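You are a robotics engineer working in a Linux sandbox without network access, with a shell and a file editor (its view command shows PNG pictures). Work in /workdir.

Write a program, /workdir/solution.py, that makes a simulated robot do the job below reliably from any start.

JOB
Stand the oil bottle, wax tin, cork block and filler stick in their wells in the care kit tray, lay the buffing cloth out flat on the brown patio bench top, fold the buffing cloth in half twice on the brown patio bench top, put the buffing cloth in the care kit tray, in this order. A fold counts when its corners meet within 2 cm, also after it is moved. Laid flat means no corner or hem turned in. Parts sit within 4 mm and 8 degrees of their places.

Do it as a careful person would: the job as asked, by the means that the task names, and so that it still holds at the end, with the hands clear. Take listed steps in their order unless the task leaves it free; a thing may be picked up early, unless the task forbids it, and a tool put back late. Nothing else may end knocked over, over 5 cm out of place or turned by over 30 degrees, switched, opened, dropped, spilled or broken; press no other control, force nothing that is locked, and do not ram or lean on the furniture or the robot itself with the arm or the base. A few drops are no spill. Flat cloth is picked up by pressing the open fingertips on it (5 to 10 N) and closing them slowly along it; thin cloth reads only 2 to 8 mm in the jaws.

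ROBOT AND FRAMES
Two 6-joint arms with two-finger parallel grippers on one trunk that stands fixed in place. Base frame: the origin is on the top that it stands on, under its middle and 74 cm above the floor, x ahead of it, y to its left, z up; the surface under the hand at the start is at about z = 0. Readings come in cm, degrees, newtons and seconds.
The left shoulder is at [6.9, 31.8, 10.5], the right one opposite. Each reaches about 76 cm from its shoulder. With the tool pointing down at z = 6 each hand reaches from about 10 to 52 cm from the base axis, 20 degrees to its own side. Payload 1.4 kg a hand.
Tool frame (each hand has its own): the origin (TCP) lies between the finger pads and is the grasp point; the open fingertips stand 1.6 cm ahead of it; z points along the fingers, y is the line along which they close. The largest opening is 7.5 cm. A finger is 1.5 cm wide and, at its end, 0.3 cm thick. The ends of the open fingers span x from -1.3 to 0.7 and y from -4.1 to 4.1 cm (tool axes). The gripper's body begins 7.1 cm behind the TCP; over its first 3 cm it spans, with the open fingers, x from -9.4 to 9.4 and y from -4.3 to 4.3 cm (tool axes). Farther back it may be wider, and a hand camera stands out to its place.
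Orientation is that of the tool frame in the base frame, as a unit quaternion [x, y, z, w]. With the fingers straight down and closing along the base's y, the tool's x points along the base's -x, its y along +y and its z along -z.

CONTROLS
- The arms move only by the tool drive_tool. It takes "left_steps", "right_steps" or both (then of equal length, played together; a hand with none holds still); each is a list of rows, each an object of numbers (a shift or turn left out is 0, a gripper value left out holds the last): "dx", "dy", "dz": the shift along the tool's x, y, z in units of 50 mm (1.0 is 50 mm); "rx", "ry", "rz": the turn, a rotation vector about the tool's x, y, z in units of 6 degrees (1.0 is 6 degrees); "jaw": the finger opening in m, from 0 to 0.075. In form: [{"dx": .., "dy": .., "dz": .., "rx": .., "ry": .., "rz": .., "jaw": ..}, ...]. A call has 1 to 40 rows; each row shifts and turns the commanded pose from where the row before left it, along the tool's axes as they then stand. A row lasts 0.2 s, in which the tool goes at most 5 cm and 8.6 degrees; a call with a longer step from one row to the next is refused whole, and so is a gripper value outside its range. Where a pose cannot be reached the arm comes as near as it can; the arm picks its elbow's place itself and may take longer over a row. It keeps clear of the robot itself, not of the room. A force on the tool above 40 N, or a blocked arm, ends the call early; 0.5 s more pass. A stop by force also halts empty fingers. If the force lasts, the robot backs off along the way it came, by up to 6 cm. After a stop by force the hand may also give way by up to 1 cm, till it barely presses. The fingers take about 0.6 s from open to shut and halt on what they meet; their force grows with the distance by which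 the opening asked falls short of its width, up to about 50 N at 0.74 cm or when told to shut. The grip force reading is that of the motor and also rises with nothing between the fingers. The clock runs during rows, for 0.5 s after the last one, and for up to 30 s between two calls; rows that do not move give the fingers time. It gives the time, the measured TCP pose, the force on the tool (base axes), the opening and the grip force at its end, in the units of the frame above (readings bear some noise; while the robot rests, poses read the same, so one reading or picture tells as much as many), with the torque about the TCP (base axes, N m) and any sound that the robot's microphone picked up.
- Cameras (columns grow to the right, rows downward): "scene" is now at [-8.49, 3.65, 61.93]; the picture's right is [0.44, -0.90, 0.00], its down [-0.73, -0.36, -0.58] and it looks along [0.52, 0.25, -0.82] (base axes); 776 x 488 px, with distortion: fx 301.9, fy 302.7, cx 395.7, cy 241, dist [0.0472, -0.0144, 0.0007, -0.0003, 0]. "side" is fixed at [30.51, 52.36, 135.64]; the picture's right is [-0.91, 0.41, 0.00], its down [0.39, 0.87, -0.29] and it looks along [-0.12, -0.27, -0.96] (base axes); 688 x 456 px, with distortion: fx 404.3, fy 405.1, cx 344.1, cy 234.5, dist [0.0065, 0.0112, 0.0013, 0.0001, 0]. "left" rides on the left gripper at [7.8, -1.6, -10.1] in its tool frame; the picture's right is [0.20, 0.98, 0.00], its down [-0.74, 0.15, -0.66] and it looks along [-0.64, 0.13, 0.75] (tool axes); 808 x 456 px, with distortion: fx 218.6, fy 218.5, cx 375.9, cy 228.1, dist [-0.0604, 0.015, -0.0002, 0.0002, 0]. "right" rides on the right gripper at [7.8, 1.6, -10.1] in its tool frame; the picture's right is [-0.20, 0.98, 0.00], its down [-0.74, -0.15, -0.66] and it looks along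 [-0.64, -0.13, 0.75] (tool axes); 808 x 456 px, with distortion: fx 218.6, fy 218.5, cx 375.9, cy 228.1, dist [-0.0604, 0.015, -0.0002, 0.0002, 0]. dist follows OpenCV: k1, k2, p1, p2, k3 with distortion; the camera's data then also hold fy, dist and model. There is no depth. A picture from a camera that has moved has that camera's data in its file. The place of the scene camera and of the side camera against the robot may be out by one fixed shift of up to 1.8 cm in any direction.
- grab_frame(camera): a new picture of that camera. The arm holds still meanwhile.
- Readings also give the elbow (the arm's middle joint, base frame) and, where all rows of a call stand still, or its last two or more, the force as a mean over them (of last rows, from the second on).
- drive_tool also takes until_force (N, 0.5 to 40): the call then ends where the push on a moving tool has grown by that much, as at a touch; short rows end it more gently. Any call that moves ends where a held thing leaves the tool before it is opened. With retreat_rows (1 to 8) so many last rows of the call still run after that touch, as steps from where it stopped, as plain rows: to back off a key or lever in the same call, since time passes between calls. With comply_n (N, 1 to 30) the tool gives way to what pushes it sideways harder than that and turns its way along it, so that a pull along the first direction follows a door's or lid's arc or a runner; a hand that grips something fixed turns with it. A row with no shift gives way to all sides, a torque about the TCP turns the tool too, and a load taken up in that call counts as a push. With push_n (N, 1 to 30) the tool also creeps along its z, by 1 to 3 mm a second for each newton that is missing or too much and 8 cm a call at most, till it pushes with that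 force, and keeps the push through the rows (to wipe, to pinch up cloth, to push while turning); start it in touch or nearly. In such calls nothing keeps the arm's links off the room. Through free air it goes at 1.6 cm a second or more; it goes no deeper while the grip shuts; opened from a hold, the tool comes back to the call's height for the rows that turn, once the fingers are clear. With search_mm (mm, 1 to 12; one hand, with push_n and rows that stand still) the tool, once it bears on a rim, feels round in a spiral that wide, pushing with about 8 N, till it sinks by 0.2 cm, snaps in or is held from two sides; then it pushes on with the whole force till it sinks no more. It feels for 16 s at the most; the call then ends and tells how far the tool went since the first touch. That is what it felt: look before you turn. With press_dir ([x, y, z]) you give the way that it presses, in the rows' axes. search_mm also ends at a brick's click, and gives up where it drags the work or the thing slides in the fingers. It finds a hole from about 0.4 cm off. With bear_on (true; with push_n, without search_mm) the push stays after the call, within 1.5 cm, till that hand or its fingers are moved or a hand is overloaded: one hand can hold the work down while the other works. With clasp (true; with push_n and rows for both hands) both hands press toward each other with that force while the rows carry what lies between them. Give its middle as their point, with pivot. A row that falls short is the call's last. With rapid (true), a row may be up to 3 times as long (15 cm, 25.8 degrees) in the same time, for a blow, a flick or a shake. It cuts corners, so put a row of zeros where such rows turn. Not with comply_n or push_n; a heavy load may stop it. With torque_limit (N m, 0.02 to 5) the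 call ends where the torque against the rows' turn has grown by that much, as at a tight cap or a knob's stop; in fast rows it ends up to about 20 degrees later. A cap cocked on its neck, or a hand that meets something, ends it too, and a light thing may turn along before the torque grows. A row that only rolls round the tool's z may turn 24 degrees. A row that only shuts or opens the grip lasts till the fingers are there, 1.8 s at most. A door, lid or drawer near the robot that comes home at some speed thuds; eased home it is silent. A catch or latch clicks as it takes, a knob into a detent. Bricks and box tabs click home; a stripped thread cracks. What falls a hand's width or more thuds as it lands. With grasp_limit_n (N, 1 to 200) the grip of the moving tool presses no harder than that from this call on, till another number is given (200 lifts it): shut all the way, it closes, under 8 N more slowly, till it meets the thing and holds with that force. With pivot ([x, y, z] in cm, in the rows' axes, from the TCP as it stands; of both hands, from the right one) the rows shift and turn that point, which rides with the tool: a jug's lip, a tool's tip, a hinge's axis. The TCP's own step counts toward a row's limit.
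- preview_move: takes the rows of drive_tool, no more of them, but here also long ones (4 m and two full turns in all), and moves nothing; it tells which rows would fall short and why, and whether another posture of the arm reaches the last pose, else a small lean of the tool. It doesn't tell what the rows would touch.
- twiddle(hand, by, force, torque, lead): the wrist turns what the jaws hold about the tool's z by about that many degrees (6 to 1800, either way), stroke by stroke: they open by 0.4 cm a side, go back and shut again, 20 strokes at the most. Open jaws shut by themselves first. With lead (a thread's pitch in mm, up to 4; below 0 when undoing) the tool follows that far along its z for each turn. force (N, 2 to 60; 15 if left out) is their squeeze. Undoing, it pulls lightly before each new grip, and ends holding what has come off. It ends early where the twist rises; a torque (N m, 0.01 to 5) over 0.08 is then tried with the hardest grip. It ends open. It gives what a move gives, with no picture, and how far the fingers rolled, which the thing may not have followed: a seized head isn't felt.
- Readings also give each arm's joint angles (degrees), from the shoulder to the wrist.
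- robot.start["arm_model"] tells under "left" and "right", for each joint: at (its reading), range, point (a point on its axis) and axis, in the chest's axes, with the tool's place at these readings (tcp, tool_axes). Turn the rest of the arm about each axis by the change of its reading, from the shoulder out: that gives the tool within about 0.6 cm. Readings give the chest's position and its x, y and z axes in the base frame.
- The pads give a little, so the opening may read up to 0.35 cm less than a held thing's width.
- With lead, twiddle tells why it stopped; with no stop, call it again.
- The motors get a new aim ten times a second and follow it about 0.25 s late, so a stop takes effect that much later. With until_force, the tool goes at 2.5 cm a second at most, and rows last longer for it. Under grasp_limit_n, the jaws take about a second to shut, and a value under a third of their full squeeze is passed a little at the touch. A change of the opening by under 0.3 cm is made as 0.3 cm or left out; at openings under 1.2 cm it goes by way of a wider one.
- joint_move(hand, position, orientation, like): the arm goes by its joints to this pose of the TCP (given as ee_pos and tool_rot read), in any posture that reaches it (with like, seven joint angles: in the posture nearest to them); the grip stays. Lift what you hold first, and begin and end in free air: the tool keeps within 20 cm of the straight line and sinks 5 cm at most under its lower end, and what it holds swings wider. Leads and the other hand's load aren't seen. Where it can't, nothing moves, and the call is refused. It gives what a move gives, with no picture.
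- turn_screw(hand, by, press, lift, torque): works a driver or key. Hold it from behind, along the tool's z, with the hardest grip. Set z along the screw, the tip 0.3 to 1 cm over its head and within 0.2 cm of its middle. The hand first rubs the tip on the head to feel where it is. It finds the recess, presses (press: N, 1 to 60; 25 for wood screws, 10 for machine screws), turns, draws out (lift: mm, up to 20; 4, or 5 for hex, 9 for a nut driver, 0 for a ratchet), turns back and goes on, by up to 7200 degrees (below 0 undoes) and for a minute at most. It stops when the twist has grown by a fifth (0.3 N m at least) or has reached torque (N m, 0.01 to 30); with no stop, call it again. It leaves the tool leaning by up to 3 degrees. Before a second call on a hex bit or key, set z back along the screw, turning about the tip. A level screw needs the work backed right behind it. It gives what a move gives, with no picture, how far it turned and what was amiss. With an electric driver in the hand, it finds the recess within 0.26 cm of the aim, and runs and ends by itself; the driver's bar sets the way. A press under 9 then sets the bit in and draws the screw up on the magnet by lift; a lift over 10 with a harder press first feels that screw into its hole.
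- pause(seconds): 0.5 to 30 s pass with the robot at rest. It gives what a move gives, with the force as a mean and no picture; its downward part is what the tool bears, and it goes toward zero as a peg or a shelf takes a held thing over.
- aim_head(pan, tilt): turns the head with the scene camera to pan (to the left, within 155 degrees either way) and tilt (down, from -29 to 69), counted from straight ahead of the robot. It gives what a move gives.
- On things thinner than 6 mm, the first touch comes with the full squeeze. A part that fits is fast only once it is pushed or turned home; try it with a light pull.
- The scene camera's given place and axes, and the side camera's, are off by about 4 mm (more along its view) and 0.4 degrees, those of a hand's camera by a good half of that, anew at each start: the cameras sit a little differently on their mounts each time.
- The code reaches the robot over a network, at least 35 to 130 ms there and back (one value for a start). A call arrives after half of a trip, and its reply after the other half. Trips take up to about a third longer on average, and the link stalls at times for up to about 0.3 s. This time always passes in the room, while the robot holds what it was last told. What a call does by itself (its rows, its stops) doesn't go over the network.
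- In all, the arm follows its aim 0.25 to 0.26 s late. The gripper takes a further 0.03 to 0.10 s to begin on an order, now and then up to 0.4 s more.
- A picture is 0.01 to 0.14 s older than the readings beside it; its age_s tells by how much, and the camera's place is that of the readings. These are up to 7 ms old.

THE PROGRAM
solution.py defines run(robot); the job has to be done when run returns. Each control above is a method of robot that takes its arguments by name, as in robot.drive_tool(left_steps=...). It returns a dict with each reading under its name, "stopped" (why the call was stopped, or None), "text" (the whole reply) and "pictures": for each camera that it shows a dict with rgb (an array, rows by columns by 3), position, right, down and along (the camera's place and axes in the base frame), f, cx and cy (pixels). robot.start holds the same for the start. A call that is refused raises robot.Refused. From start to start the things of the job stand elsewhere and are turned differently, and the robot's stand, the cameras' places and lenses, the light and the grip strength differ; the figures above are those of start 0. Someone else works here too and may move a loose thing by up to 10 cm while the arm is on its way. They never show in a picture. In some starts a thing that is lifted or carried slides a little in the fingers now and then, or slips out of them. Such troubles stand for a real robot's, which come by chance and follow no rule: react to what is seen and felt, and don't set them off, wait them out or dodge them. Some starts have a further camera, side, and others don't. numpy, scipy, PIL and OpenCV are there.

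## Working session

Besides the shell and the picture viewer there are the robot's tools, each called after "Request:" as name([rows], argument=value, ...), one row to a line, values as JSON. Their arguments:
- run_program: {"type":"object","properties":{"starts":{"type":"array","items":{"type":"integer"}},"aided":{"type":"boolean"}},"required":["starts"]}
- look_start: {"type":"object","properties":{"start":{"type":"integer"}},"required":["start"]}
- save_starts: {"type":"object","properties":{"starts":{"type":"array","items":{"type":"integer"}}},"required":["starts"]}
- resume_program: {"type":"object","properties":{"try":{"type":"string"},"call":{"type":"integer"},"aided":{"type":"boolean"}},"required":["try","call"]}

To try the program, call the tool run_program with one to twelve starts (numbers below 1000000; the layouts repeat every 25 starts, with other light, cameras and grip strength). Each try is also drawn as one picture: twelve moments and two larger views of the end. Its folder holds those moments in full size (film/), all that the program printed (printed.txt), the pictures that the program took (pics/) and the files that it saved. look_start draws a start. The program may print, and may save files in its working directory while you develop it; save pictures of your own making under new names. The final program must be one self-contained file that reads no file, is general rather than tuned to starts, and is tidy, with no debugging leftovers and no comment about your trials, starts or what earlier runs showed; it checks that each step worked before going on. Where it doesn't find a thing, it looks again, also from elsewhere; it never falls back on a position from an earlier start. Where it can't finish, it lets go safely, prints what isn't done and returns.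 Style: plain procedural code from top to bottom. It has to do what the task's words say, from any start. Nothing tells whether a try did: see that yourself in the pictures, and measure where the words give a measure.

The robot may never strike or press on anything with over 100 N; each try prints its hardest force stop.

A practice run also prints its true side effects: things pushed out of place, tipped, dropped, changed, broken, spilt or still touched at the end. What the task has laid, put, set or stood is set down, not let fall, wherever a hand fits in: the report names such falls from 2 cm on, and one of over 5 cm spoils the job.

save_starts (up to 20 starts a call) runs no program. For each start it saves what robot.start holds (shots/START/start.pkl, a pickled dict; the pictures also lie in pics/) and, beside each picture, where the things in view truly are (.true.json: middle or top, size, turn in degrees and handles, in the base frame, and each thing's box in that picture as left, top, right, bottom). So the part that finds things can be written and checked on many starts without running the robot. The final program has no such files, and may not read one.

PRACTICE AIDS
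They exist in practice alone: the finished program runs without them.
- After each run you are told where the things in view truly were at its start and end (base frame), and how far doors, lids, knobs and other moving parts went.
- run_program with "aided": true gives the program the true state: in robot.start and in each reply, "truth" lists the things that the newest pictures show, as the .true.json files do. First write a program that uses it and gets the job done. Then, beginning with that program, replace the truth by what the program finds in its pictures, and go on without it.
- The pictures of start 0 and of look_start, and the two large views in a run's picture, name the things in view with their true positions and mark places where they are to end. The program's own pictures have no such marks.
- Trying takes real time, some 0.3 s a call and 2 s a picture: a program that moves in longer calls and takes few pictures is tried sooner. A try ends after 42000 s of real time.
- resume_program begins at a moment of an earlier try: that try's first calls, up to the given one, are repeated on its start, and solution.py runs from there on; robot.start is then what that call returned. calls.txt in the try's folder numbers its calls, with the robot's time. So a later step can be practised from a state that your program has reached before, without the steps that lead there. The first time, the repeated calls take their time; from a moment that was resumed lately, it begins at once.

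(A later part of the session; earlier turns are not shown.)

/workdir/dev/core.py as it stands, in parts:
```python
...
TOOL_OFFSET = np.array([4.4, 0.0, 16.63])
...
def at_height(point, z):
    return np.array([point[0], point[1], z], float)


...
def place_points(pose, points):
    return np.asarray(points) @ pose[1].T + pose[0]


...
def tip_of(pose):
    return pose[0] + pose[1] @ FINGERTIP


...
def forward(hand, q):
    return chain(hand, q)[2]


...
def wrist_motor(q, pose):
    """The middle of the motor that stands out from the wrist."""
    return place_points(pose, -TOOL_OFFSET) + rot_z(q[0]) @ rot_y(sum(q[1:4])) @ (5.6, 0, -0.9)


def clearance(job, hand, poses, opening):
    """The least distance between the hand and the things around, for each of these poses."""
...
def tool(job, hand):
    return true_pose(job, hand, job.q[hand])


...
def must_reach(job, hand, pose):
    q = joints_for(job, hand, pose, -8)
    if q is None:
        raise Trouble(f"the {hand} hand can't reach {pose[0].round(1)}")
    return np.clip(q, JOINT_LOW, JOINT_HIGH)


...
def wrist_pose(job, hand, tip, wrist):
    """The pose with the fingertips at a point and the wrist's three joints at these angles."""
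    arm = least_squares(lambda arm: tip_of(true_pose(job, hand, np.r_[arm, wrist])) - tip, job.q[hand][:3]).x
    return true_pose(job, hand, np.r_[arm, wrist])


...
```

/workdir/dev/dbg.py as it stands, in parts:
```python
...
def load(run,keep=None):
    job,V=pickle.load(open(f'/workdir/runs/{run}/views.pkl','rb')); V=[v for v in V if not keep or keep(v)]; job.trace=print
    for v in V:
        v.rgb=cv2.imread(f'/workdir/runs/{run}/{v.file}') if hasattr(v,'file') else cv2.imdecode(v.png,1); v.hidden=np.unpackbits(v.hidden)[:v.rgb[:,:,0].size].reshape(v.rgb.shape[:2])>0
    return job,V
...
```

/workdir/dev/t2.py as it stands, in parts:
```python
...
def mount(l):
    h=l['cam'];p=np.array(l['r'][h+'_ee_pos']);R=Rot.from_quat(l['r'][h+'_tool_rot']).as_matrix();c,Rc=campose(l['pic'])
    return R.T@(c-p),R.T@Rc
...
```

View /workdir/dev/m1.png

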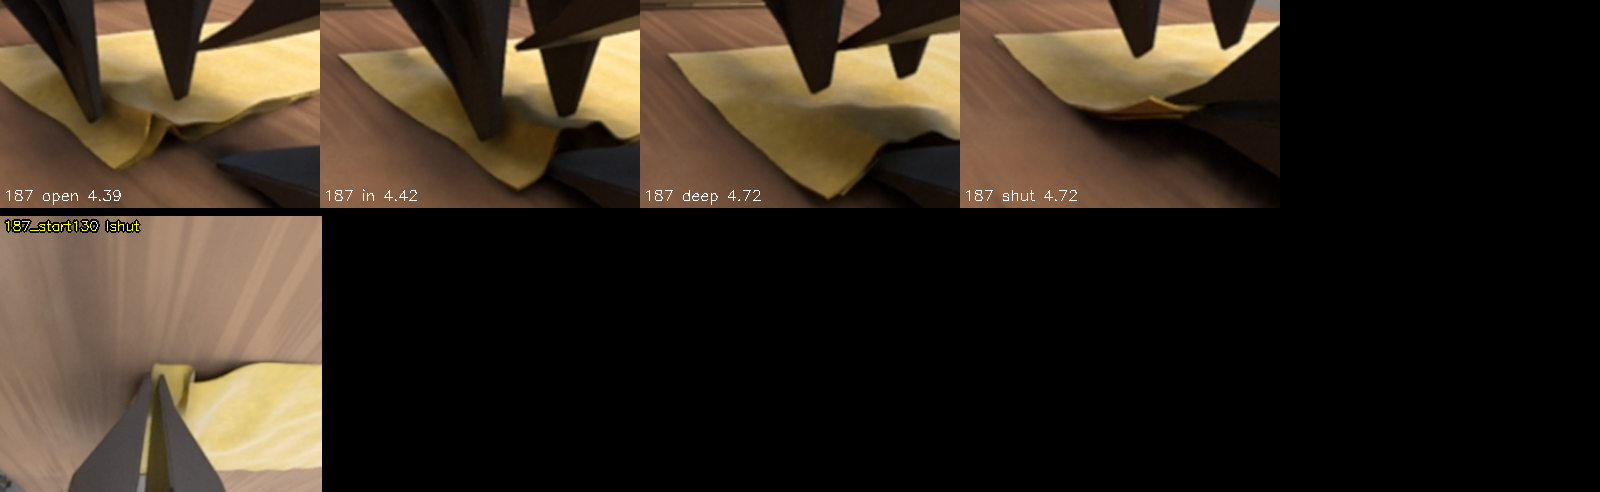

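```bash
cd /workdir/dev; for r in 170 171 172 173 174 175 176; do echo $r $(head -1 ../runs/$r*/log.txt | cut -c33-); grep -h "^in \|^lifted\|^shut\|^free\|^top" ../runs/$r*/log.txt | sed 's/B .*held-tip//; s/  */ /g' | tr '\n' ';' | cut -c1-420; echo; done; cat > t136.py <<'E'
from dbg import *
job,V=load('187_start130',lambda v:v.cam=='right' and v.tag=='lshut'); job.q=V[0].arms; w=job.q['right'][3:].copy(); t0=tip_of(tool(job,'right')); print(t0,job.q['right'],job.errors['right'][6:9])
for dx in (0,1.5):
  for way,z,t in ((0,1.6,0),(.02,4.5,.05),(.02,4.5,.15),(.06,4.5,.05),(.04,9.2,.25),(.04,9.2,.35),(.15,11.5,.45),(.4,11.3,.62)):
    p=wrist_pose(job,'right',at_height(t0[:2]+(dx+way*27,0),z),w+t*(np.array([-4,45+48*(1-t),-116])-w)); q=must_reach(job,'right',p); f=forward('right',q)
    cam=place_points(f,job.mount['right'][0]); wr=place_points(f,-TOOL_OFFSET); m=wrist_motor(q,f)
    print(dx,way,z,t,q.round(),clearance(job,'right',[p],0).round(1),'cam',cam.round(1),'wrist',wr.round(1),'motor',m.round(1),'x',p[1][:,0].round(2))
E
python3 t136.py
```

```text
170 7
in [-3.7 -1.8 -0.9] [-3.2 -1.8 -1.1] z 1.7 w [3.94, 3.0] ;lifted [-3.4 -1.7 -0.1] [-2.5 -1.9 -0.7] z 1.4 w [3.94, 1.2] ;shut [-3.4 -1.4 0.9] [-2.8 -1.4 0.1] z 1.4 w [3.94, 0.33] ;free [-3.5 -1.8 0.8] [-2.8 -1.5 0.2] z 1.4 w [3.94, 0.33] ;top [-0.4 -1.5 4.4] [-1. -0.5 3.4] z 10.8 w [0.0, 0.32] ;

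171 7
in [-3.4 -1.5 -1.1] [-3.4 -1.4 -1.3] z 1.7 w [3.83, 2.98] ;lifted [-3.1 -1.8 -1.1] [-1.9 -1.5 -0.8] z 1.4 w [3.83, 1.23] ;shut [-3.7 -1.5 -0.5] [-1.9 -1.2 -0.4] z 1.5 w [3.83, 0.23] ;free [-3.6 -1.8 -0.7] [-1.9 -1.4 -0.4] z 1.5 w [4.11, 0.23] ;top [-1.6 -0.4 4.4] [-1. -0.1 2.6] z 10.7 w [0.24, 0.2] ;

172 7
in [-3.4 -2.3 -0.2] [-2.4 -2.1 -0.2] z 1.7 w [4.04, 3.0] ;free [-3.8 -2.4 -1.3] [-2.4 -2.4 -0.8] z 1.8 w [4.04, 2.98] ;shut [-2.9 -1.8 0.9] [-0.5 -1.3 0.3] z 1.3 w [4.04, 0.34] ;top [ 0.4 -1.1 3.5] [-0.4 -0.7 1.4] z 10.7 w [0.26, 0.32] ;

173 7
in [-4.2 -2.4 -1.3] [-3.1 -2.6 -2.5] z 2.8 w [5.04, 4.53] ;shut [-4.3 -2.1 0. ] [-2.9 -2.3 -1.4] z 1.5 w [5.04, 0.29] ;free [-4.1 -2.6 -0.7] [-2.9 -2.4 -1.4] z 1.5 w [5.04, 0.29] ;top [-2.7 -0.7 4.1] [-2.4 -0.8 2.3] z 10.6 w [0.26, 0.29] ;

174 7,d=2,opA=6.2,a=4.4,e=-.5,out=5,over=4.6

175 7
in [-3.2 -2. -2. ] [-2.8 -2.2 -2.3] z 2.8 w [4.06, 4.53] ;shut [-2.4 -1.4 0.3] [-2.3 -1.5 -0.1] z 1.4 w [4.05, 0.2] ;free [-2.6 -1.5 0.4] [-2.2 -1.4 -0.1] z 1.4 w [4.04, 0.2] ;top [-0.9 -0.5 3.3] [-1.2 -0. 3. ] z 10.5 w [0.2, 0.18] ;

176 7,opL=2.6
in [-3.2 -2.3 -1.9] [-2.9 -2.3 -2.3] z 2.5 w [4.05, 4.5] ;shut [-3.4 -1.3 0.9] [-1.3 -1.7 0.2] z 1.6 w [4.05, 0.29] ;free [-3.3 -1.8 0.7] [-1.3 -1.8 0.3] z 1.6 w [4.04, 0.29] ;top [ 0.1 -0.7 4.1] [-0.8 -0.7 2.4] z 10.5 w [0.0, 0.27] ;

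[ 24.09 -24.8    1.68] [-29.73  25.45  40.71 -24.71  57.47  45.73] [ 1.54 -0.78  0.72]
0 0 1.6 0 [-30.  26.  41. -25.  57.  46.] [0.7] cam [ 15.4 -33.8   7.7] wrist [ 26.7 -41.8   8.6] motor [ 29.8 -43.6   4.2] x [-1.    0.09 -0.01]
0 0.02 4.5 0.05 [-31.  15.  43. -24.  59.  38.] [0.4] cam [ 15.  -32.7  11.2] wrist [ 25.4 -41.9  12.2] motor [ 28.9 -44.    8.3] x [-0.98  0.19 -0.  ]
0 0.02 4.5 0.15 [-37.  29.  43. -22.  62.  21.] [-1.6] cam [ 16.9 -32.8  13. ] wrist [ 23.9 -43.5   7.3] motor [ 26.2 -45.2   2.4] x [-0.8   0.34  0.5 ]
0 0.06 4.5 0.05 [-29.  16.  40. -24.  59.  38.] [1.6] cam [ 16.2 -32.9  11.1] wrist [ 27.  -41.6  12.6] motor [ 30.7 -43.6   8.8] x [-0.99  0.15 -0.03]
0 0.04 9.2 0.25 [-40.  10.  48. -20.  63.   5.] [1.7] cam [ 16.7 -31.1  18.9] wrist [ 21.5 -43.   13.4] motor [ 24.5 -45.5   9.2] x [-0.7   0.49  0.52]
0 0.04 9.2 0.35 [-44.  21.  51. -17.  64. -11.] [1.1] cam [ 20.2 -33.3  19.4] wrist [ 19.5 -43.1   9.5] motor [ 21.4 -44.9   4.4] x [-0.29  0.36  0.89]
0 0.15 11.5 0.45 [-37.  13.  43. -15.  64. -27.] [4.5] cam [ 24.4 -32.6  22.9] wrist [ 23.5 -43.   13.7] motor [ 26.5 -45.2   9.4] x [-0.24  0.41  0.88]
0 0.4 11.3 0.62 [-27.  24.  25. -12.  61. -55.] [5.7] cam [ 36.1 -32.8  22.9] wrist [ 31.8 -43.   14.3] motor [ 35.4 -44.8  10.2] x [0.11 0.38 0.92]
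1.5 0 1.6 0 [-26.  26.  37. -25.  57.  46.] [0.9] cam [ 17.  -34.    7.6] wrist [ 28.8 -41.3   9.4] motor [ 32.2 -43.1   5.3] x [-1.    0.03 -0.06]
1.5 0.02 4.5 0.05 [-28.  17.  39. -24.  59.  38.] [2.1] cam [ 16.7 -33.   11. ] wrist [ 27.6 -41.5  12.7] motor [ 31.4 -43.5   9. ] x [-0.99  0.13 -0.05]
1.5 0.02 4.5 0.15 [-33.  28.  39. -22.  62.  21.] [-0.6] cam [ 18.3 -32.8  12.9] wrist [ 26.5 -43.1   8.4] motor [ 29.3 -44.9   3.8] x [-0.86  0.31  0.41]
1.5 0.06 4.5 0.05 [-26.  18.  36. -24.  59.  38.] [3.2] cam [ 17.9 -33.2  10.9] wrist [ 29.  -41.3  13. ] motor [ 33.  -43.2   9.4] x [-0.99  0.1  -0.07]
1.5 0.04 9.2 0.25 [-35.  12.  42. -20.  63.   5.] [3.] cam [ 18.4 -31.4  18.9] wrist [ 24.4 -42.9  13.8] motor [ 27.7 -45.3   9.9] x [-0.75  0.45  0.48]
1.5 0.04 9.2 0.35 [-38.  20.  45. -17.  64. -11.] [1.6] cam [ 21.7 -32.8  19.8] wrist [ 22.8 -43.3  10.7] motor [ 25.3 -45.3   5.9] x [-0.4   0.39  0.83]
1.5 0.15 11.5 0.45 [-33.  15.  38. -15.  64. -27.] [4.6] cam [ 26.  -32.4  23. ] wrist [ 26.1 -43.1  14.1] motor [ 29.3 -45.2   9.9] x [-0.3   0.41  0.86]
1.5 0.4 11.3 0.62 [-25.  26.  20. -12.  61. -55.] [6.] cam [ 37.3 -32.6  23.1] wrist [ 33.7 -43.   14.6] motor [ 37.5 -44.7  10.7] x [0.07 0.4  0.92]
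```

```bash
cd /workdir; ls dev/src; wc -l dev/src/*
```

```text
00_head.py
10_geometry.py
20_hand.py
30_tray.py
40_motion.py
50_looking.py
60_part_sight.py
62_parts.py
64_stand.py
70_cloth.py
72_pinch.py
74_flatten.py
76_fold.py
78_flip.py
80_stow.py
90_run.py
    77 dev/src/00_head.py
   247 dev/src/10_geometry.py
    83 dev/src/20_hand.py
   157 dev/src/30_tray.py
   276 dev/src/40_motion.py
   115 dev/src/50_looking.py
   172 dev/src/60_part_sight.py
    91 dev/src/62_parts.py
   223 dev/src/64_stand.py
   147 dev/src/70_cloth.py
   162 dev/src/72_pinch.py
   199 dev/src/74_flatten.py
   128 dev/src/76_fold.py
   219 dev/src/78_flip.py
    51 dev/src/80_stow.py
    19 dev/src/90_run.py
  2366 total
```

```bash
cd /workdir/dev; cat src/78_flip.py
```

```text
# --------------------------------------------------------------------------- the second fold


def turn_strip(job, shape):
    """Slide the halved cloth round till it lies lengthwise between the arms, with its fold to the left."""
    fold, hems, angle = facing_side(shape, 180)
    for _ in range(5):
        middle, turn = (fold + hems) / 2, wrap(89 - angle)
        if abs(turn) < 3.5 and np.all(np.abs(STRIP_PLACE - middle) < (1.3, 1.6)):
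            return shape
        slide(job, middle, STRIP_PLACE + 0.6 * unit(STRIP_PLACE - middle), 1.03 * turn,
              {hand: 3 * direction(angle) + 12 * direction(angle + side) for hand, side in zip(HANDS, (-90, 90))}, 0, 5.0)
        shape = see_fold(job, CLOTH_SIDE + 0.7)
        fold, hems, angle = facing_side(shape, 115)
    raise Trouble("the halved cloth doesn't turn as it should")


def strip_layout(shape):
    """The turned strip's axes, and its corners at the fold and at the open side, the nearer one first."""
    angle, corners = facing_side(shape, 90)[2], np.c_[four_sides(shape).corners, np.zeros(4)]
    along, across, _ = rot_z(angle - 90).T
    closed, open_ = ([corners[np.argmax(corners @ (end + side))] - 0.25 * (end + side) for end in (-along, along)] for side in (across, -across))
    return SimpleNamespace(angle=angle, along=along, across=across, closed=closed, open=open_)


def find_corner(job, hand, guess, outward):
    """Where a hand's camera sees a corner of the cloth whose two edges face these ways."""
    view, corner = look(job, hand), at_height(guess, 0.3)
    yellow = cloth_hue(view)
    for reach, (facing, sideways) in itertools.product((4.2, 1.2), (outward, outward[::-1])):
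        points = corner - np.linspace(1, 6, 13)[:, None] * sideways
        found, pixels = hem_pixels(view, yellow, points, np.tile(facing, (len(points), 1)), reach)
        job.trace("    edge", found.sum(), end="")
        if found.sum() > 2:
            corner = corner + facing * np.median((on_plane(view, pixels, 0.3) - corner) @ facing)
    job.trace("  corner", hand, ((corner - guess) @ np.transpose(outward)).round(2))
    return at_height(corner, 0)


def side_pose(job, strip, tip, opening=SIDE_OPENING):
    """The right hand on its side, pointing across the strip, with its lower fingertip at a point."""
    wanted = axes = rot(66 * strip.along) @ attitude(strip.angle - 90) @ rot_y(-2)
    for _ in range(2):
        position, axes = nearest_pose(job, "right", tip + (opening / 2 + 0.3) * axes[:, 1], wanted, job.q["right"])
    return position, axes


def lower_tip(job):
    pose = tool(job, "right")
    return tip_of(pose) - (width(job, "right") / 2 + 0.3) * pose[1][:, 1]


def find_arch(job, strip, guess):
    """Where the open side's hems stand off the bench, and how high, as the right hand sees it with its lower fingertip down."""
    view, tip = look(job, "right"), lower_tip(job)
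    yellow, offsets, steps = cloth_hue(view), np.arange(-4, 4.5, 0.1), np.arange(0, 4, 0.04)

    def distances(start, way):
        hits = sample(yellow, project(view, start + offsets[:, None, None] * strip.along + steps[:-1, None] * way)) > 0.5
        return steps[np.argmax(np.c_[hits, np.ones(len(offsets))], axis=1)]

    hem = tip + (0.6 + np.percentile(distances(tip + 0.6 * strip.across, strip.across)[15:-15], 30)) * strip.across
    heights = ndimage.white_tophat(distances(hem - 0.6 * UP, UP), 35, mode="nearest")
    heights = ndimage.uniform_filter1d(np.minimum(heights, 0.7), 17) * (np.abs(offsets - (guess - tip) @ strip.along) < 2)
    return hem + offsets[heights.argmax()] * strip.along, heights.max()


def ease_off(job, spots):
    """Take the weight off pressed fingertips bit by bit before they rise, so that they don't drag the cloth along."""
    heights, shares = (0.1, 0.1, 0.1, 0.1, 0.5, 1.2, 2.2, 3.2, 4, 4), np.r_[0.7, 0.45, 0.2, np.zeros(7)]
    follow(job, {hand: [must_reach(job, hand, above(pose, z)) for z in heights] for hand, pose in spots.items()},
           forces=dict.fromkeys(spots, shares * LAYERS_FORCE))


def take_open_corner(job, shape, strip):
    """Take both layers of the near open corner by their faces; gives how far the cloth's end stands out from the fingers.

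    The left hand gathers them into an arch, under which the right hand slips its lower finger.
    """
    def arch_pose(corner):
        return tip_pose(corner + 4.6 * along + 2.8 * across, attitude(strip.angle - 180, 38))

    along, across, corner = strip.along, strip.across, strip.open[0]
    hem, inward = corner + 4.2 * along, across - 0.4 * along
    travel(job, {"left": above(arch_pose(corner), 3), "right": side_pose(job, strip, hem - 4 * across + 4 * UP)},
           {"left": ARCH_OPENING, "right": SIDE_OPENING})
    note(job, job.robot.pause(seconds=0.5))
    aim_by_cloth(job, "right", shape)
    corner = corner + (find_corner(job, "left", corner, (-across, -along)) - corner) @ along * along
    come_to(job, {"right": side_pose(job, strip, hem - 3 * across + UP)})
    glide(job, {"right": [side_pose(job, strip, hem - 2.4 * across - UP)]}, 0.6)
    for attempt in range(4):
        spots, opening = {"left": arch_pose(corner + attempt * (0.15 * along - 0.3 * across))}, ARCH_OPENING + 0.3 * attempt
        press(job, spots, {"left": LAYERS_FORCE})
        set_jaws(job, {"left": [opening - 1.8]}, grasp_limit_n=200)
        mouth, height = find_arch(job, strip, hem + 0.4 * along)
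        job.trace("  arch", ((mouth - hem) @ np.c_[along, across, UP]).round(2), round(height, 2))
        job.hook("open")
        if height > 0.35:
            break
        set_jaws(job, {"left": [opening - 1, opening, opening + 0.3]})
        ease_off(job, spots)
    else:
        raise Trouble("the open side doesn't come off the bench")
    mouth = at_height(mouth - 0.2 * along, mouth[2] - 0.3)
    for depth in (-1.4, -0.8, -0.3):
        come_to(job, {"right": side_pose(job, strip, mouth + depth * inward)})
    glide(job, {"right": [side_pose(job, strip, mouth + 1.6 * inward + 0.15 * UP)]}, 0.4)
    job.hook("in")
    ease_off(job, spots)
    deep = mouth + 2.2 * inward + 0.3 * UP
    glide(job, {"right": [side_pose(job, strip, deep)]}, 0.5)
    job.hook("deep")
    overhang = (lower_tip(job) - find_corner(job, "right", strip.open[0], (-along, -across))) @ along
    shares = np.linspace(0, 1, 9)[1:]
    follow(job, {"right": [must_reach(job, "right", side_pose(job, strip, deep + 1.2 * share * UP, SIDE_OPENING * (1 - share))) for share in shares]},
           {"right": np.maximum(SIDE_OPENING * (1.125 - shares), 1.3)})
    set_jaws(job, {"right": [0]}, grasp_limit_n=200)
    job.trace("  overhang", round(overhang, 2))
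    job.hook("shut")
    return overhang


def scoop(job, spots, gathered):
    """Press the fingertips down, one on the cloth and one beside it, sweep its edge up between them and ease off to shut them."""
    press(job, spots, dict.fromkeys(spots, LAYERS_FORCE))
    set_jaws(job, dict.fromkeys(spots, [gathered]), grasp_limit_n=200)
    bear_down(job, spots, dict.fromkeys(spots, 3.0), (), (2, 1, 1))
    set_jaws(job, dict.fromkeys(spots, [0]))


def take_closed_corner(job, strip):
    """Scoop up the strip's near end with the left hand, next to the fold."""
    def spot(corner, opening):
        return tip_pose(corner + (opening / 2 - 0.6) * strip.along - strip.across, rot(-6 * strip.across) @ attitude(strip.angle - 180, 16))

    corner = strip.closed[0]
    for opening in (4.1, 4.5, 4.9, 5.3):
        follow(job, joint_paths(job, {"left": [nudge(spot(corner, opening), (*(3.5 * UP - 3 * strip.across), 0, 0, 0))]}), {"left": opening})
        note(job, job.robot.pause(seconds=0.5))
        corner = find_corner(job, "left", corner, (strip.across, -strip.along))
        spots = {"left": spot(corner, opening)}
        scoop(job, spots, 1.2)
        job.hook("lshut")
        if width(job, "left") > 0.15:
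            return
        bear_down(job, spots, {"left": 0.0}, (0.1, 0.1), (0,))
        carry(job, {"left": [tip_of(spots["left"]) + 3 * UP]})
    raise Trouble("the fingers don't get hold of the halved cloth's end")


def wrist_pose(job, hand, tip, wrist):
    """The pose with the fingertips at a point and the wrist's three joints at these angles."""
    arm = least_squares(lambda arm: tip_of(true_pose(job, hand, np.r_[arm, wrist])) - tip, job.q[hand][:3]).x
    return true_pose(job, hand, np.r_[arm, wrist])


def turn_over(job, strip, overhang):
    """Carry the strip's near end over in an arc, turning the right hand with it, and lay its corners on the far ones."""
    along, across = strip.along, strip.across
    first, wrist = {hand: tip_of(tool(job, hand)) for hand in HANDS}, job.q["right"][3:].copy()
    corners = {"left": strip.closed[1] - 2.5 * along, "right": strip.open[1] - 2.5 * along}
    offsets = {"left": -3 * along - across, "right": 1.4 * across - (overhang + 0.9) * along}

    def move(stops):
        routes = {hand: [] for hand in HANDS}
        for way, z, turned in stops:
            left, right = (at_height(first[hand] + way * (corners[hand] + offsets[hand] - first[hand]), z) for hand in HANDS)
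            routes["left"].append(nearest_pose(job, "left", left - 0.5 * way ** 8 * UP, attitude(strip.angle - 180, 16 + 10 * way), job.q["left"]))
            routes["right"].append(wrist_pose(job, "right", right, wrist + turned * (np.array([-4, 45 + 48 * (1 - turned), -116]) - wrist)))
        follow(job, joint_paths(job, routes, 2))
        job.hook("arc")
        if min(width(job, hand) for hand in HANDS) < 0.08:
            raise Trouble("the cloth has slipped out of the fingers")

    move([(0.02, 4.5, 0.05)])
    move([(0.04, 9.2, 0.25), (0.15, 11.5, 0.45), (0.4, 11.3, 0.62), (0.65, 9.4, 0.8), (0.88, 6.4, 0.95)])
    note(job, job.robot.pause(seconds=0.5))
    corners["left"] = find_corner(job, "left", corners["left"], (along, across))
    corners["right"] = find_corner(job, "right", strip.open[1] + corners["left"] - strip.closed[1], (along, -across))
    move([(1, 1.7, 1)])
    # The left hand's fingers sweep their corner out flat while the right hand still holds the cloth.
    set_jaws(job, {"left": [1.6]})
    tip = tip_of(tool(job, "left"))
    carry(job, {"left": [tip + 4 * along - 0.8 * across, tip + 5 * along + 3 * UP]}, step=1)
    carry(job, {"left": [tip + 3 * across + 8 * UP]}, step=2)
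    job.hook("swept")
    set_jaws(job, {"right": [1.4]})
    tip = tip_of(tool(job, "right"))
    follow(job, joint_paths(job, {"right": [wrist_pose(job, "right", tip - back * across + rise * UP, job.q["right"][3:])
                                            for back, rise in ((3.5, 1), (6, 6))]}, 1))
    job.hook("end")


def fold_again(job, shape):
    """Lay the halved cloth's one end on the other; the new fold ends up towards the robot."""
    shape = turn_strip(job, shape)
    strip, job.berth = strip_layout(shape), CLOSE_BERTH
    try:
        overhang = take_open_corner(job, shape, strip)
        take_closed_corner(job, strip)
        turn_over(job, strip, overhang)
    finally:
        job.berth = BERTH
    return see_fold(job, FOLDED_SIDE, 3.0, 2.5)


def fold_cloth(job):
    """Lay the cloth flat and fold it twice; a fold that goes wrong is begun again from the flat cloth."""
    job.edge, job.on_cloth = bench_edge(job), True
    for _ in range(6):
        shape = lay_flat(job)
        try:
            return fold_again(job, fold_once(job, shape))
        except Trouble as trouble:
            job.trace("TROUBLE", trouble)
            problem = trouble
            put_cloth_down(job)
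    raise Trouble(problem)
```

```bash
cd /workdir/dev; cat src/80_stow.py src/90_run.py src/00_head.py; cat x_m1.py
```

```text
# --------------------------------------------------------------------------- stowing the cloth


def see_bay(job):
    """The folded cloth's shape and the pose of the tray's bay."""
    park(job)
    view = look_towards(job, job.tray[0] - (0, 10, 0))
    shape = cloth_shape(job, view, 0.8, 0.78)
    view.hidden = cv2.dilate(yellowness(view), np.ones((7, 7))) > 0.9
    follow_tray(job, view)
    job.hook("stow", shape)
    return shape or see_cloth(job), compose(job.tray, (at_height(BAY_CENTRE, 0), np.eye(3)))


def take_fold(job, shape, fold, angle):
    """Scoop up a fold that faces a heading with the left hand; the tool leans so that both fingertips bear."""
    tip = at_height(fold - 1.6 * direction(angle), 0.37 + ground_level(job, at_height(fold, 0)))
    spots = {"left": nearest_pose(job, "left", tip, rot(at_height(7 * direction(angle + 90), 0)) @ attitude(angle - 90))}
    if clearance(job, "left", [spots["left"]], 6.0)[0] < 0.8:
        raise Trouble("there is no room for the fingers beside the fold")
    hover(job, shape, spots, 6.0)
    scoop(job, spots, 1.5)
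    job.hook("sshut")
    if not holds_cloth(job, "left"):
        raise Trouble("the fingers don't get hold of the folded cloth")


def stow(job):
    """Turn the folded cloth's last fold towards the tray, and draw it by that fold over the wall into the bay."""
    angle, wall, problem = 180.0, -TRAY_HALF[1], "the cloth doesn't come to lie in the bay"
    for _ in range(10):
        try:
            shape, bay = see_bay(job)
            if inside(BAY_HALF, (0, 0), place_points(invert(bay), np.c_[shape.outline, np.zeros(len(shape.outline))]), -0.3).all():
                return
            fold, hems, angle = facing_side(shape, angle)
            (x, y, _), turn = place_points(invert(bay), at_height(fold, 0)), wrap(heading(bay[1][:, 1]) - angle)
            if y < wall and (abs(turn) > 10 or abs(x) > 3 or y > wall - 4):
                slide(job, (fold + hems) / 2, place_points(bay, (0, wall - 15, 0))[:2], 1.12 * turn, {"right": np.zeros(2)}, 7.5, 6.0)
                angle += turn
                continue
            take_fold(job, shape if y < wall else None, fold, angle)
            route = [(x, y - 2.6, 3.5), (0, wall - 3, 6), (0, wall + 4, 6), (0, wall + 9, 3)] if y < wall else []
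            carry(job, {"left": place_points(bay, route + [(0, 5.7, 2), (0, 6.4, 1.2)])}, {"left": bay[1] @ rot_x(-20) @ DOWN}, 2)
            job.hook("sin")
            let_go(job, ["left"], 4.5)
        except Trouble as trouble:
            job.trace("TROUBLE", trouble)
            problem = trouble
            let_go(job, [hand for hand in HANDS if tip_of(tool(job, hand))[2] < 10] or ["left"], 3.5)
    raise Trouble(problem)
# --------------------------------------------------------------------------- the job


def run(robot):
    job = begin(robot)
    undone = [f"stand the {part.name} in its well" for part in PARTS] + ["lay out and fold the cloth", "put the cloth in the tray"]
    try:
        rise_clear(job)
        calibrate(job)
        for part in PARTS:
            stand_in_well(job, part)
            undone.pop(0)
        fold_cloth(job)
        undone.pop(0)
        stow(job)
        undone.pop(0)
        park(job)
    except Trouble as trouble:
        print(f"Stopped: {trouble}. Not done: {'; '.join(undone)}.")
"""Stock the care kit tray: stand four parts in their wells, then flatten, fold and stow the cloth.

Lengths are in cm and angles in degrees, in the robot's base frame unless said otherwise.
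"""
import itertools
import math
import re
from types import SimpleNamespace

import cv2
import numpy as np
from scipy import ndimage
from scipy.optimize import least_squares
from scipy.spatial.transform import Rotation

HANDS = ("left", "right")
UP = np.array([0.0, 0.0, 1.0])
DOWN = np.diag([-1.0, 1.0, -1.0])

# The arms: pan, shoulder, elbow, wrist pitch, wrist side and roll.
ARM_BASE = {"left": np.array([6.0, 30.0, 10.5]), "right": np.array([6.0, -30.0, 10.5])}
SHOULDER_OUT, UPPER_ARM, WRIST_LINK = 2.0, 26.4, 7.4
FOREARM = np.array([24.5, 0.0, 6.0])
TOOL_OFFSET = np.array([4.4, 0.0, 16.63])
FINGERTIP = np.array([0.1, 0.0, 1.6])
JOINT_LOW = np.array([-148.0, -88.0, -68.0, -178.0, -88.0, -118.0])
JOINT_HIGH = np.array([148.0, 118.0, 57.0, -2.0, 88.0, 118.0])
STRETCHED = -46.0
# The room that the arms keep between their generously drawn outlines: in general, and while they work hand in hand.
BERTH, CLOSE_BERTH = 1.2, -5.0
FRICTION_LAG = np.array([0.37, 1.12, 0.86, 0.78, 0.7, 0.74])
STIFFNESS = np.array([80.0, 80.0, 80.0, 10.0, 10.0, 10.0])
# How far out an arm may be: its joints' zeros, its base's place, and its camera's place and aim.
ERROR_SPREAD = np.array([1.5, 1.5, 2.0, 2.5, 2.5, 4.0] + [2.0] * 3 + [0.15] * 3 + [0.3] * 3)
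# Tool poses from which a hand's camera sees the tray: offset from the tray, pitch, side tilt and roll.
CALIBRATION_VIEWS = {
    "left": (((0, 4, 20), 22, 0, 0), ((12, -4, 19), 27, 0, 0), ((8, 8, 19), 22, 0, -40),
             ((-2, -12, 20), 25, 0, 50), ((-6, 0, 18), 15, 20, 0)),
    "right": (((0, -14, 22), 35, 0, 0), ((-10, -14, 20), 22, 0, 0), ((-12, -8, 22), 30, 0, -40),
              ((6, -20, 20), 27, 0, 50), ((6, -24, 24), 35, 30, 40)),
}

# The tray, in its own frame: the origin is under its middle, x points to the rack with the wells.
TRAY_HALF, TRAY_HEIGHT, TRAY_FLOOR, RACK_TOP = (16.5, 12.8), 3.6, 0.6, 2.3
BAY_CENTRE, BAY_HALF = np.array([-3.93, 0.0]), (11.94, 12.17)
RACK_CENTRE, RACK_HALF = np.array([12.2, 0.0]), (3.67, 12.17)
TRAY_WALLS = (((-16.19, 0), (0.31, 12.8)), ((8.27, 0), (0.26, 12.8)), ((16.19, 0), (0.31, 12.8)),
              ((0, -12.49), (16.5, 0.31)), ((0, 12.49), (16.5, 0.31)))

# Colours against the bench's, as logarithms (brightness when lit from above, red over green, green over blue),
# and how loosely they hold: steel mirrors what is round it.
AMBER, BROWN, BLACK = (-0.1, 0.2, 0.3, 1), (-0.1, 0.02, 0.13, 1), (-0.35, -0.25, -0.25, 1)
STEEL, YELLOW, CORK = (0.15, -0.22, -0.12, 2.2), (0.31, -0.07, 0.7, 1), (0.25, -0.03, 0.11, 1)
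GREY, GREEN, ORANGE = (0.5, -0.19, -0.17, 1), (0.1, -0.3, -0.16, 1), (0.24, 0.02, 0.16, 1)
SHADE = np.array([-0.75, 0.07, 0.06])
# The parts in the order of the job. A size is a radius or two half sides; grip is how far above the foot
# the fingers end; sure is the score from which a sighting counts.
# A profile runs from the foot to the top's middle: share of the size, height, colour from there on.
PARTS = (
    SimpleNamespace(name="oil bottle", size=(1.95,), height=10.4, grip=4.0, sure=0.95, well=(2.08,), seat=np.array([12.28, -8.85]),
                    profile=((1, 0, BROWN), (1, 7.25, AMBER), (0.59, 8.55, BLACK), (0.59, 10.4, BLACK), (0, 10.4, None))),
    SimpleNamespace(name="wax tin", size=(2.7,), height=3.8, grip=2.05, sure=1.0, well=(2.83,), seat=np.array([12.28, -2.23]),
                    profile=((1, 0, STEEL), (1, 3.8, None), (0.91, 3.8, YELLOW), (0, 3.8, None))),
    SimpleNamespace(name="cork block", size=(2.8, 1.8), height=3.8, grip=2.05, sure=1.25, well=(2.95, 1.95), seat=np.array([12.28, 5.02]),
                    profile=((1, 0, CORK), (1, 3.8, CORK), (0, 3.8, None))),
    SimpleNamespace(name="filler stick", size=(0.9,), height=6.8, grip=4.3, sure=1.05, well=(1.03,), seat=np.array([12.28, 9.84]),
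                    profile=((1, 0, GREY), (1, 2.0, GREEN), (1, 4.35, ORANGE), (1, 6.8, ORANGE), (0, 6.8, None))),
)
GRIP_FORCE, GRIP_SLACK, RELEASE_SLACK = 40.0, 2.4, 1.0
CLOTH_SIDE, FOLDED_SIDE, PINCH_OPENING, RIDGE_OPENING, ARCH_OPENING, SIDE_OPENING = 35.0, 17.5, 4.0, 4.4, 6.4, 4.5
# How much is missing at a corner that is bent up, or tucked under.
BENT_GAP, TUCKED_GAP = 1.3, 2.9
# Where the halved cloth lies for the second fold, and how hard the fingers bear down to move more than its top layer.
STRIP_PLACE, LAYERS_FORCE = np.array([40.6, -19.0]), 12.0
# How hanging cloth is brought down, in shares of the way and of the height: onto the bench, or over its edge.
SWOOP = (0, 0.11, 0.4, 0.69, 0.89, 0.99, 1), (1, 0.91, 0.74, 0.54, 0.3, 0.1, 0)
DRAG = (0, 0, 0.14, 0.55, 0.84, 1), (1, 0.33, 0.32, 0.26, 0.08, 0)
import sys; sys.path.insert(0,'/workdir/dev')
from dbg import *
@guarded
def run(robot,box):
    v=variant(); g=lambda k,d:getattr(v,k,d); job=resume(robot,box,v.run,v.call)
    shape=see_cloth(job); job.hook('fold',shape)
    F=core.facing_side; first=[1]
    core.facing_side=lambda shape,angle:F(shape,g('angle',180) if first and first.pop() else angle)
    fold_again(job,shape)
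    if g('stow',1): stow(job)
    log('END',job.reading['time'])
```

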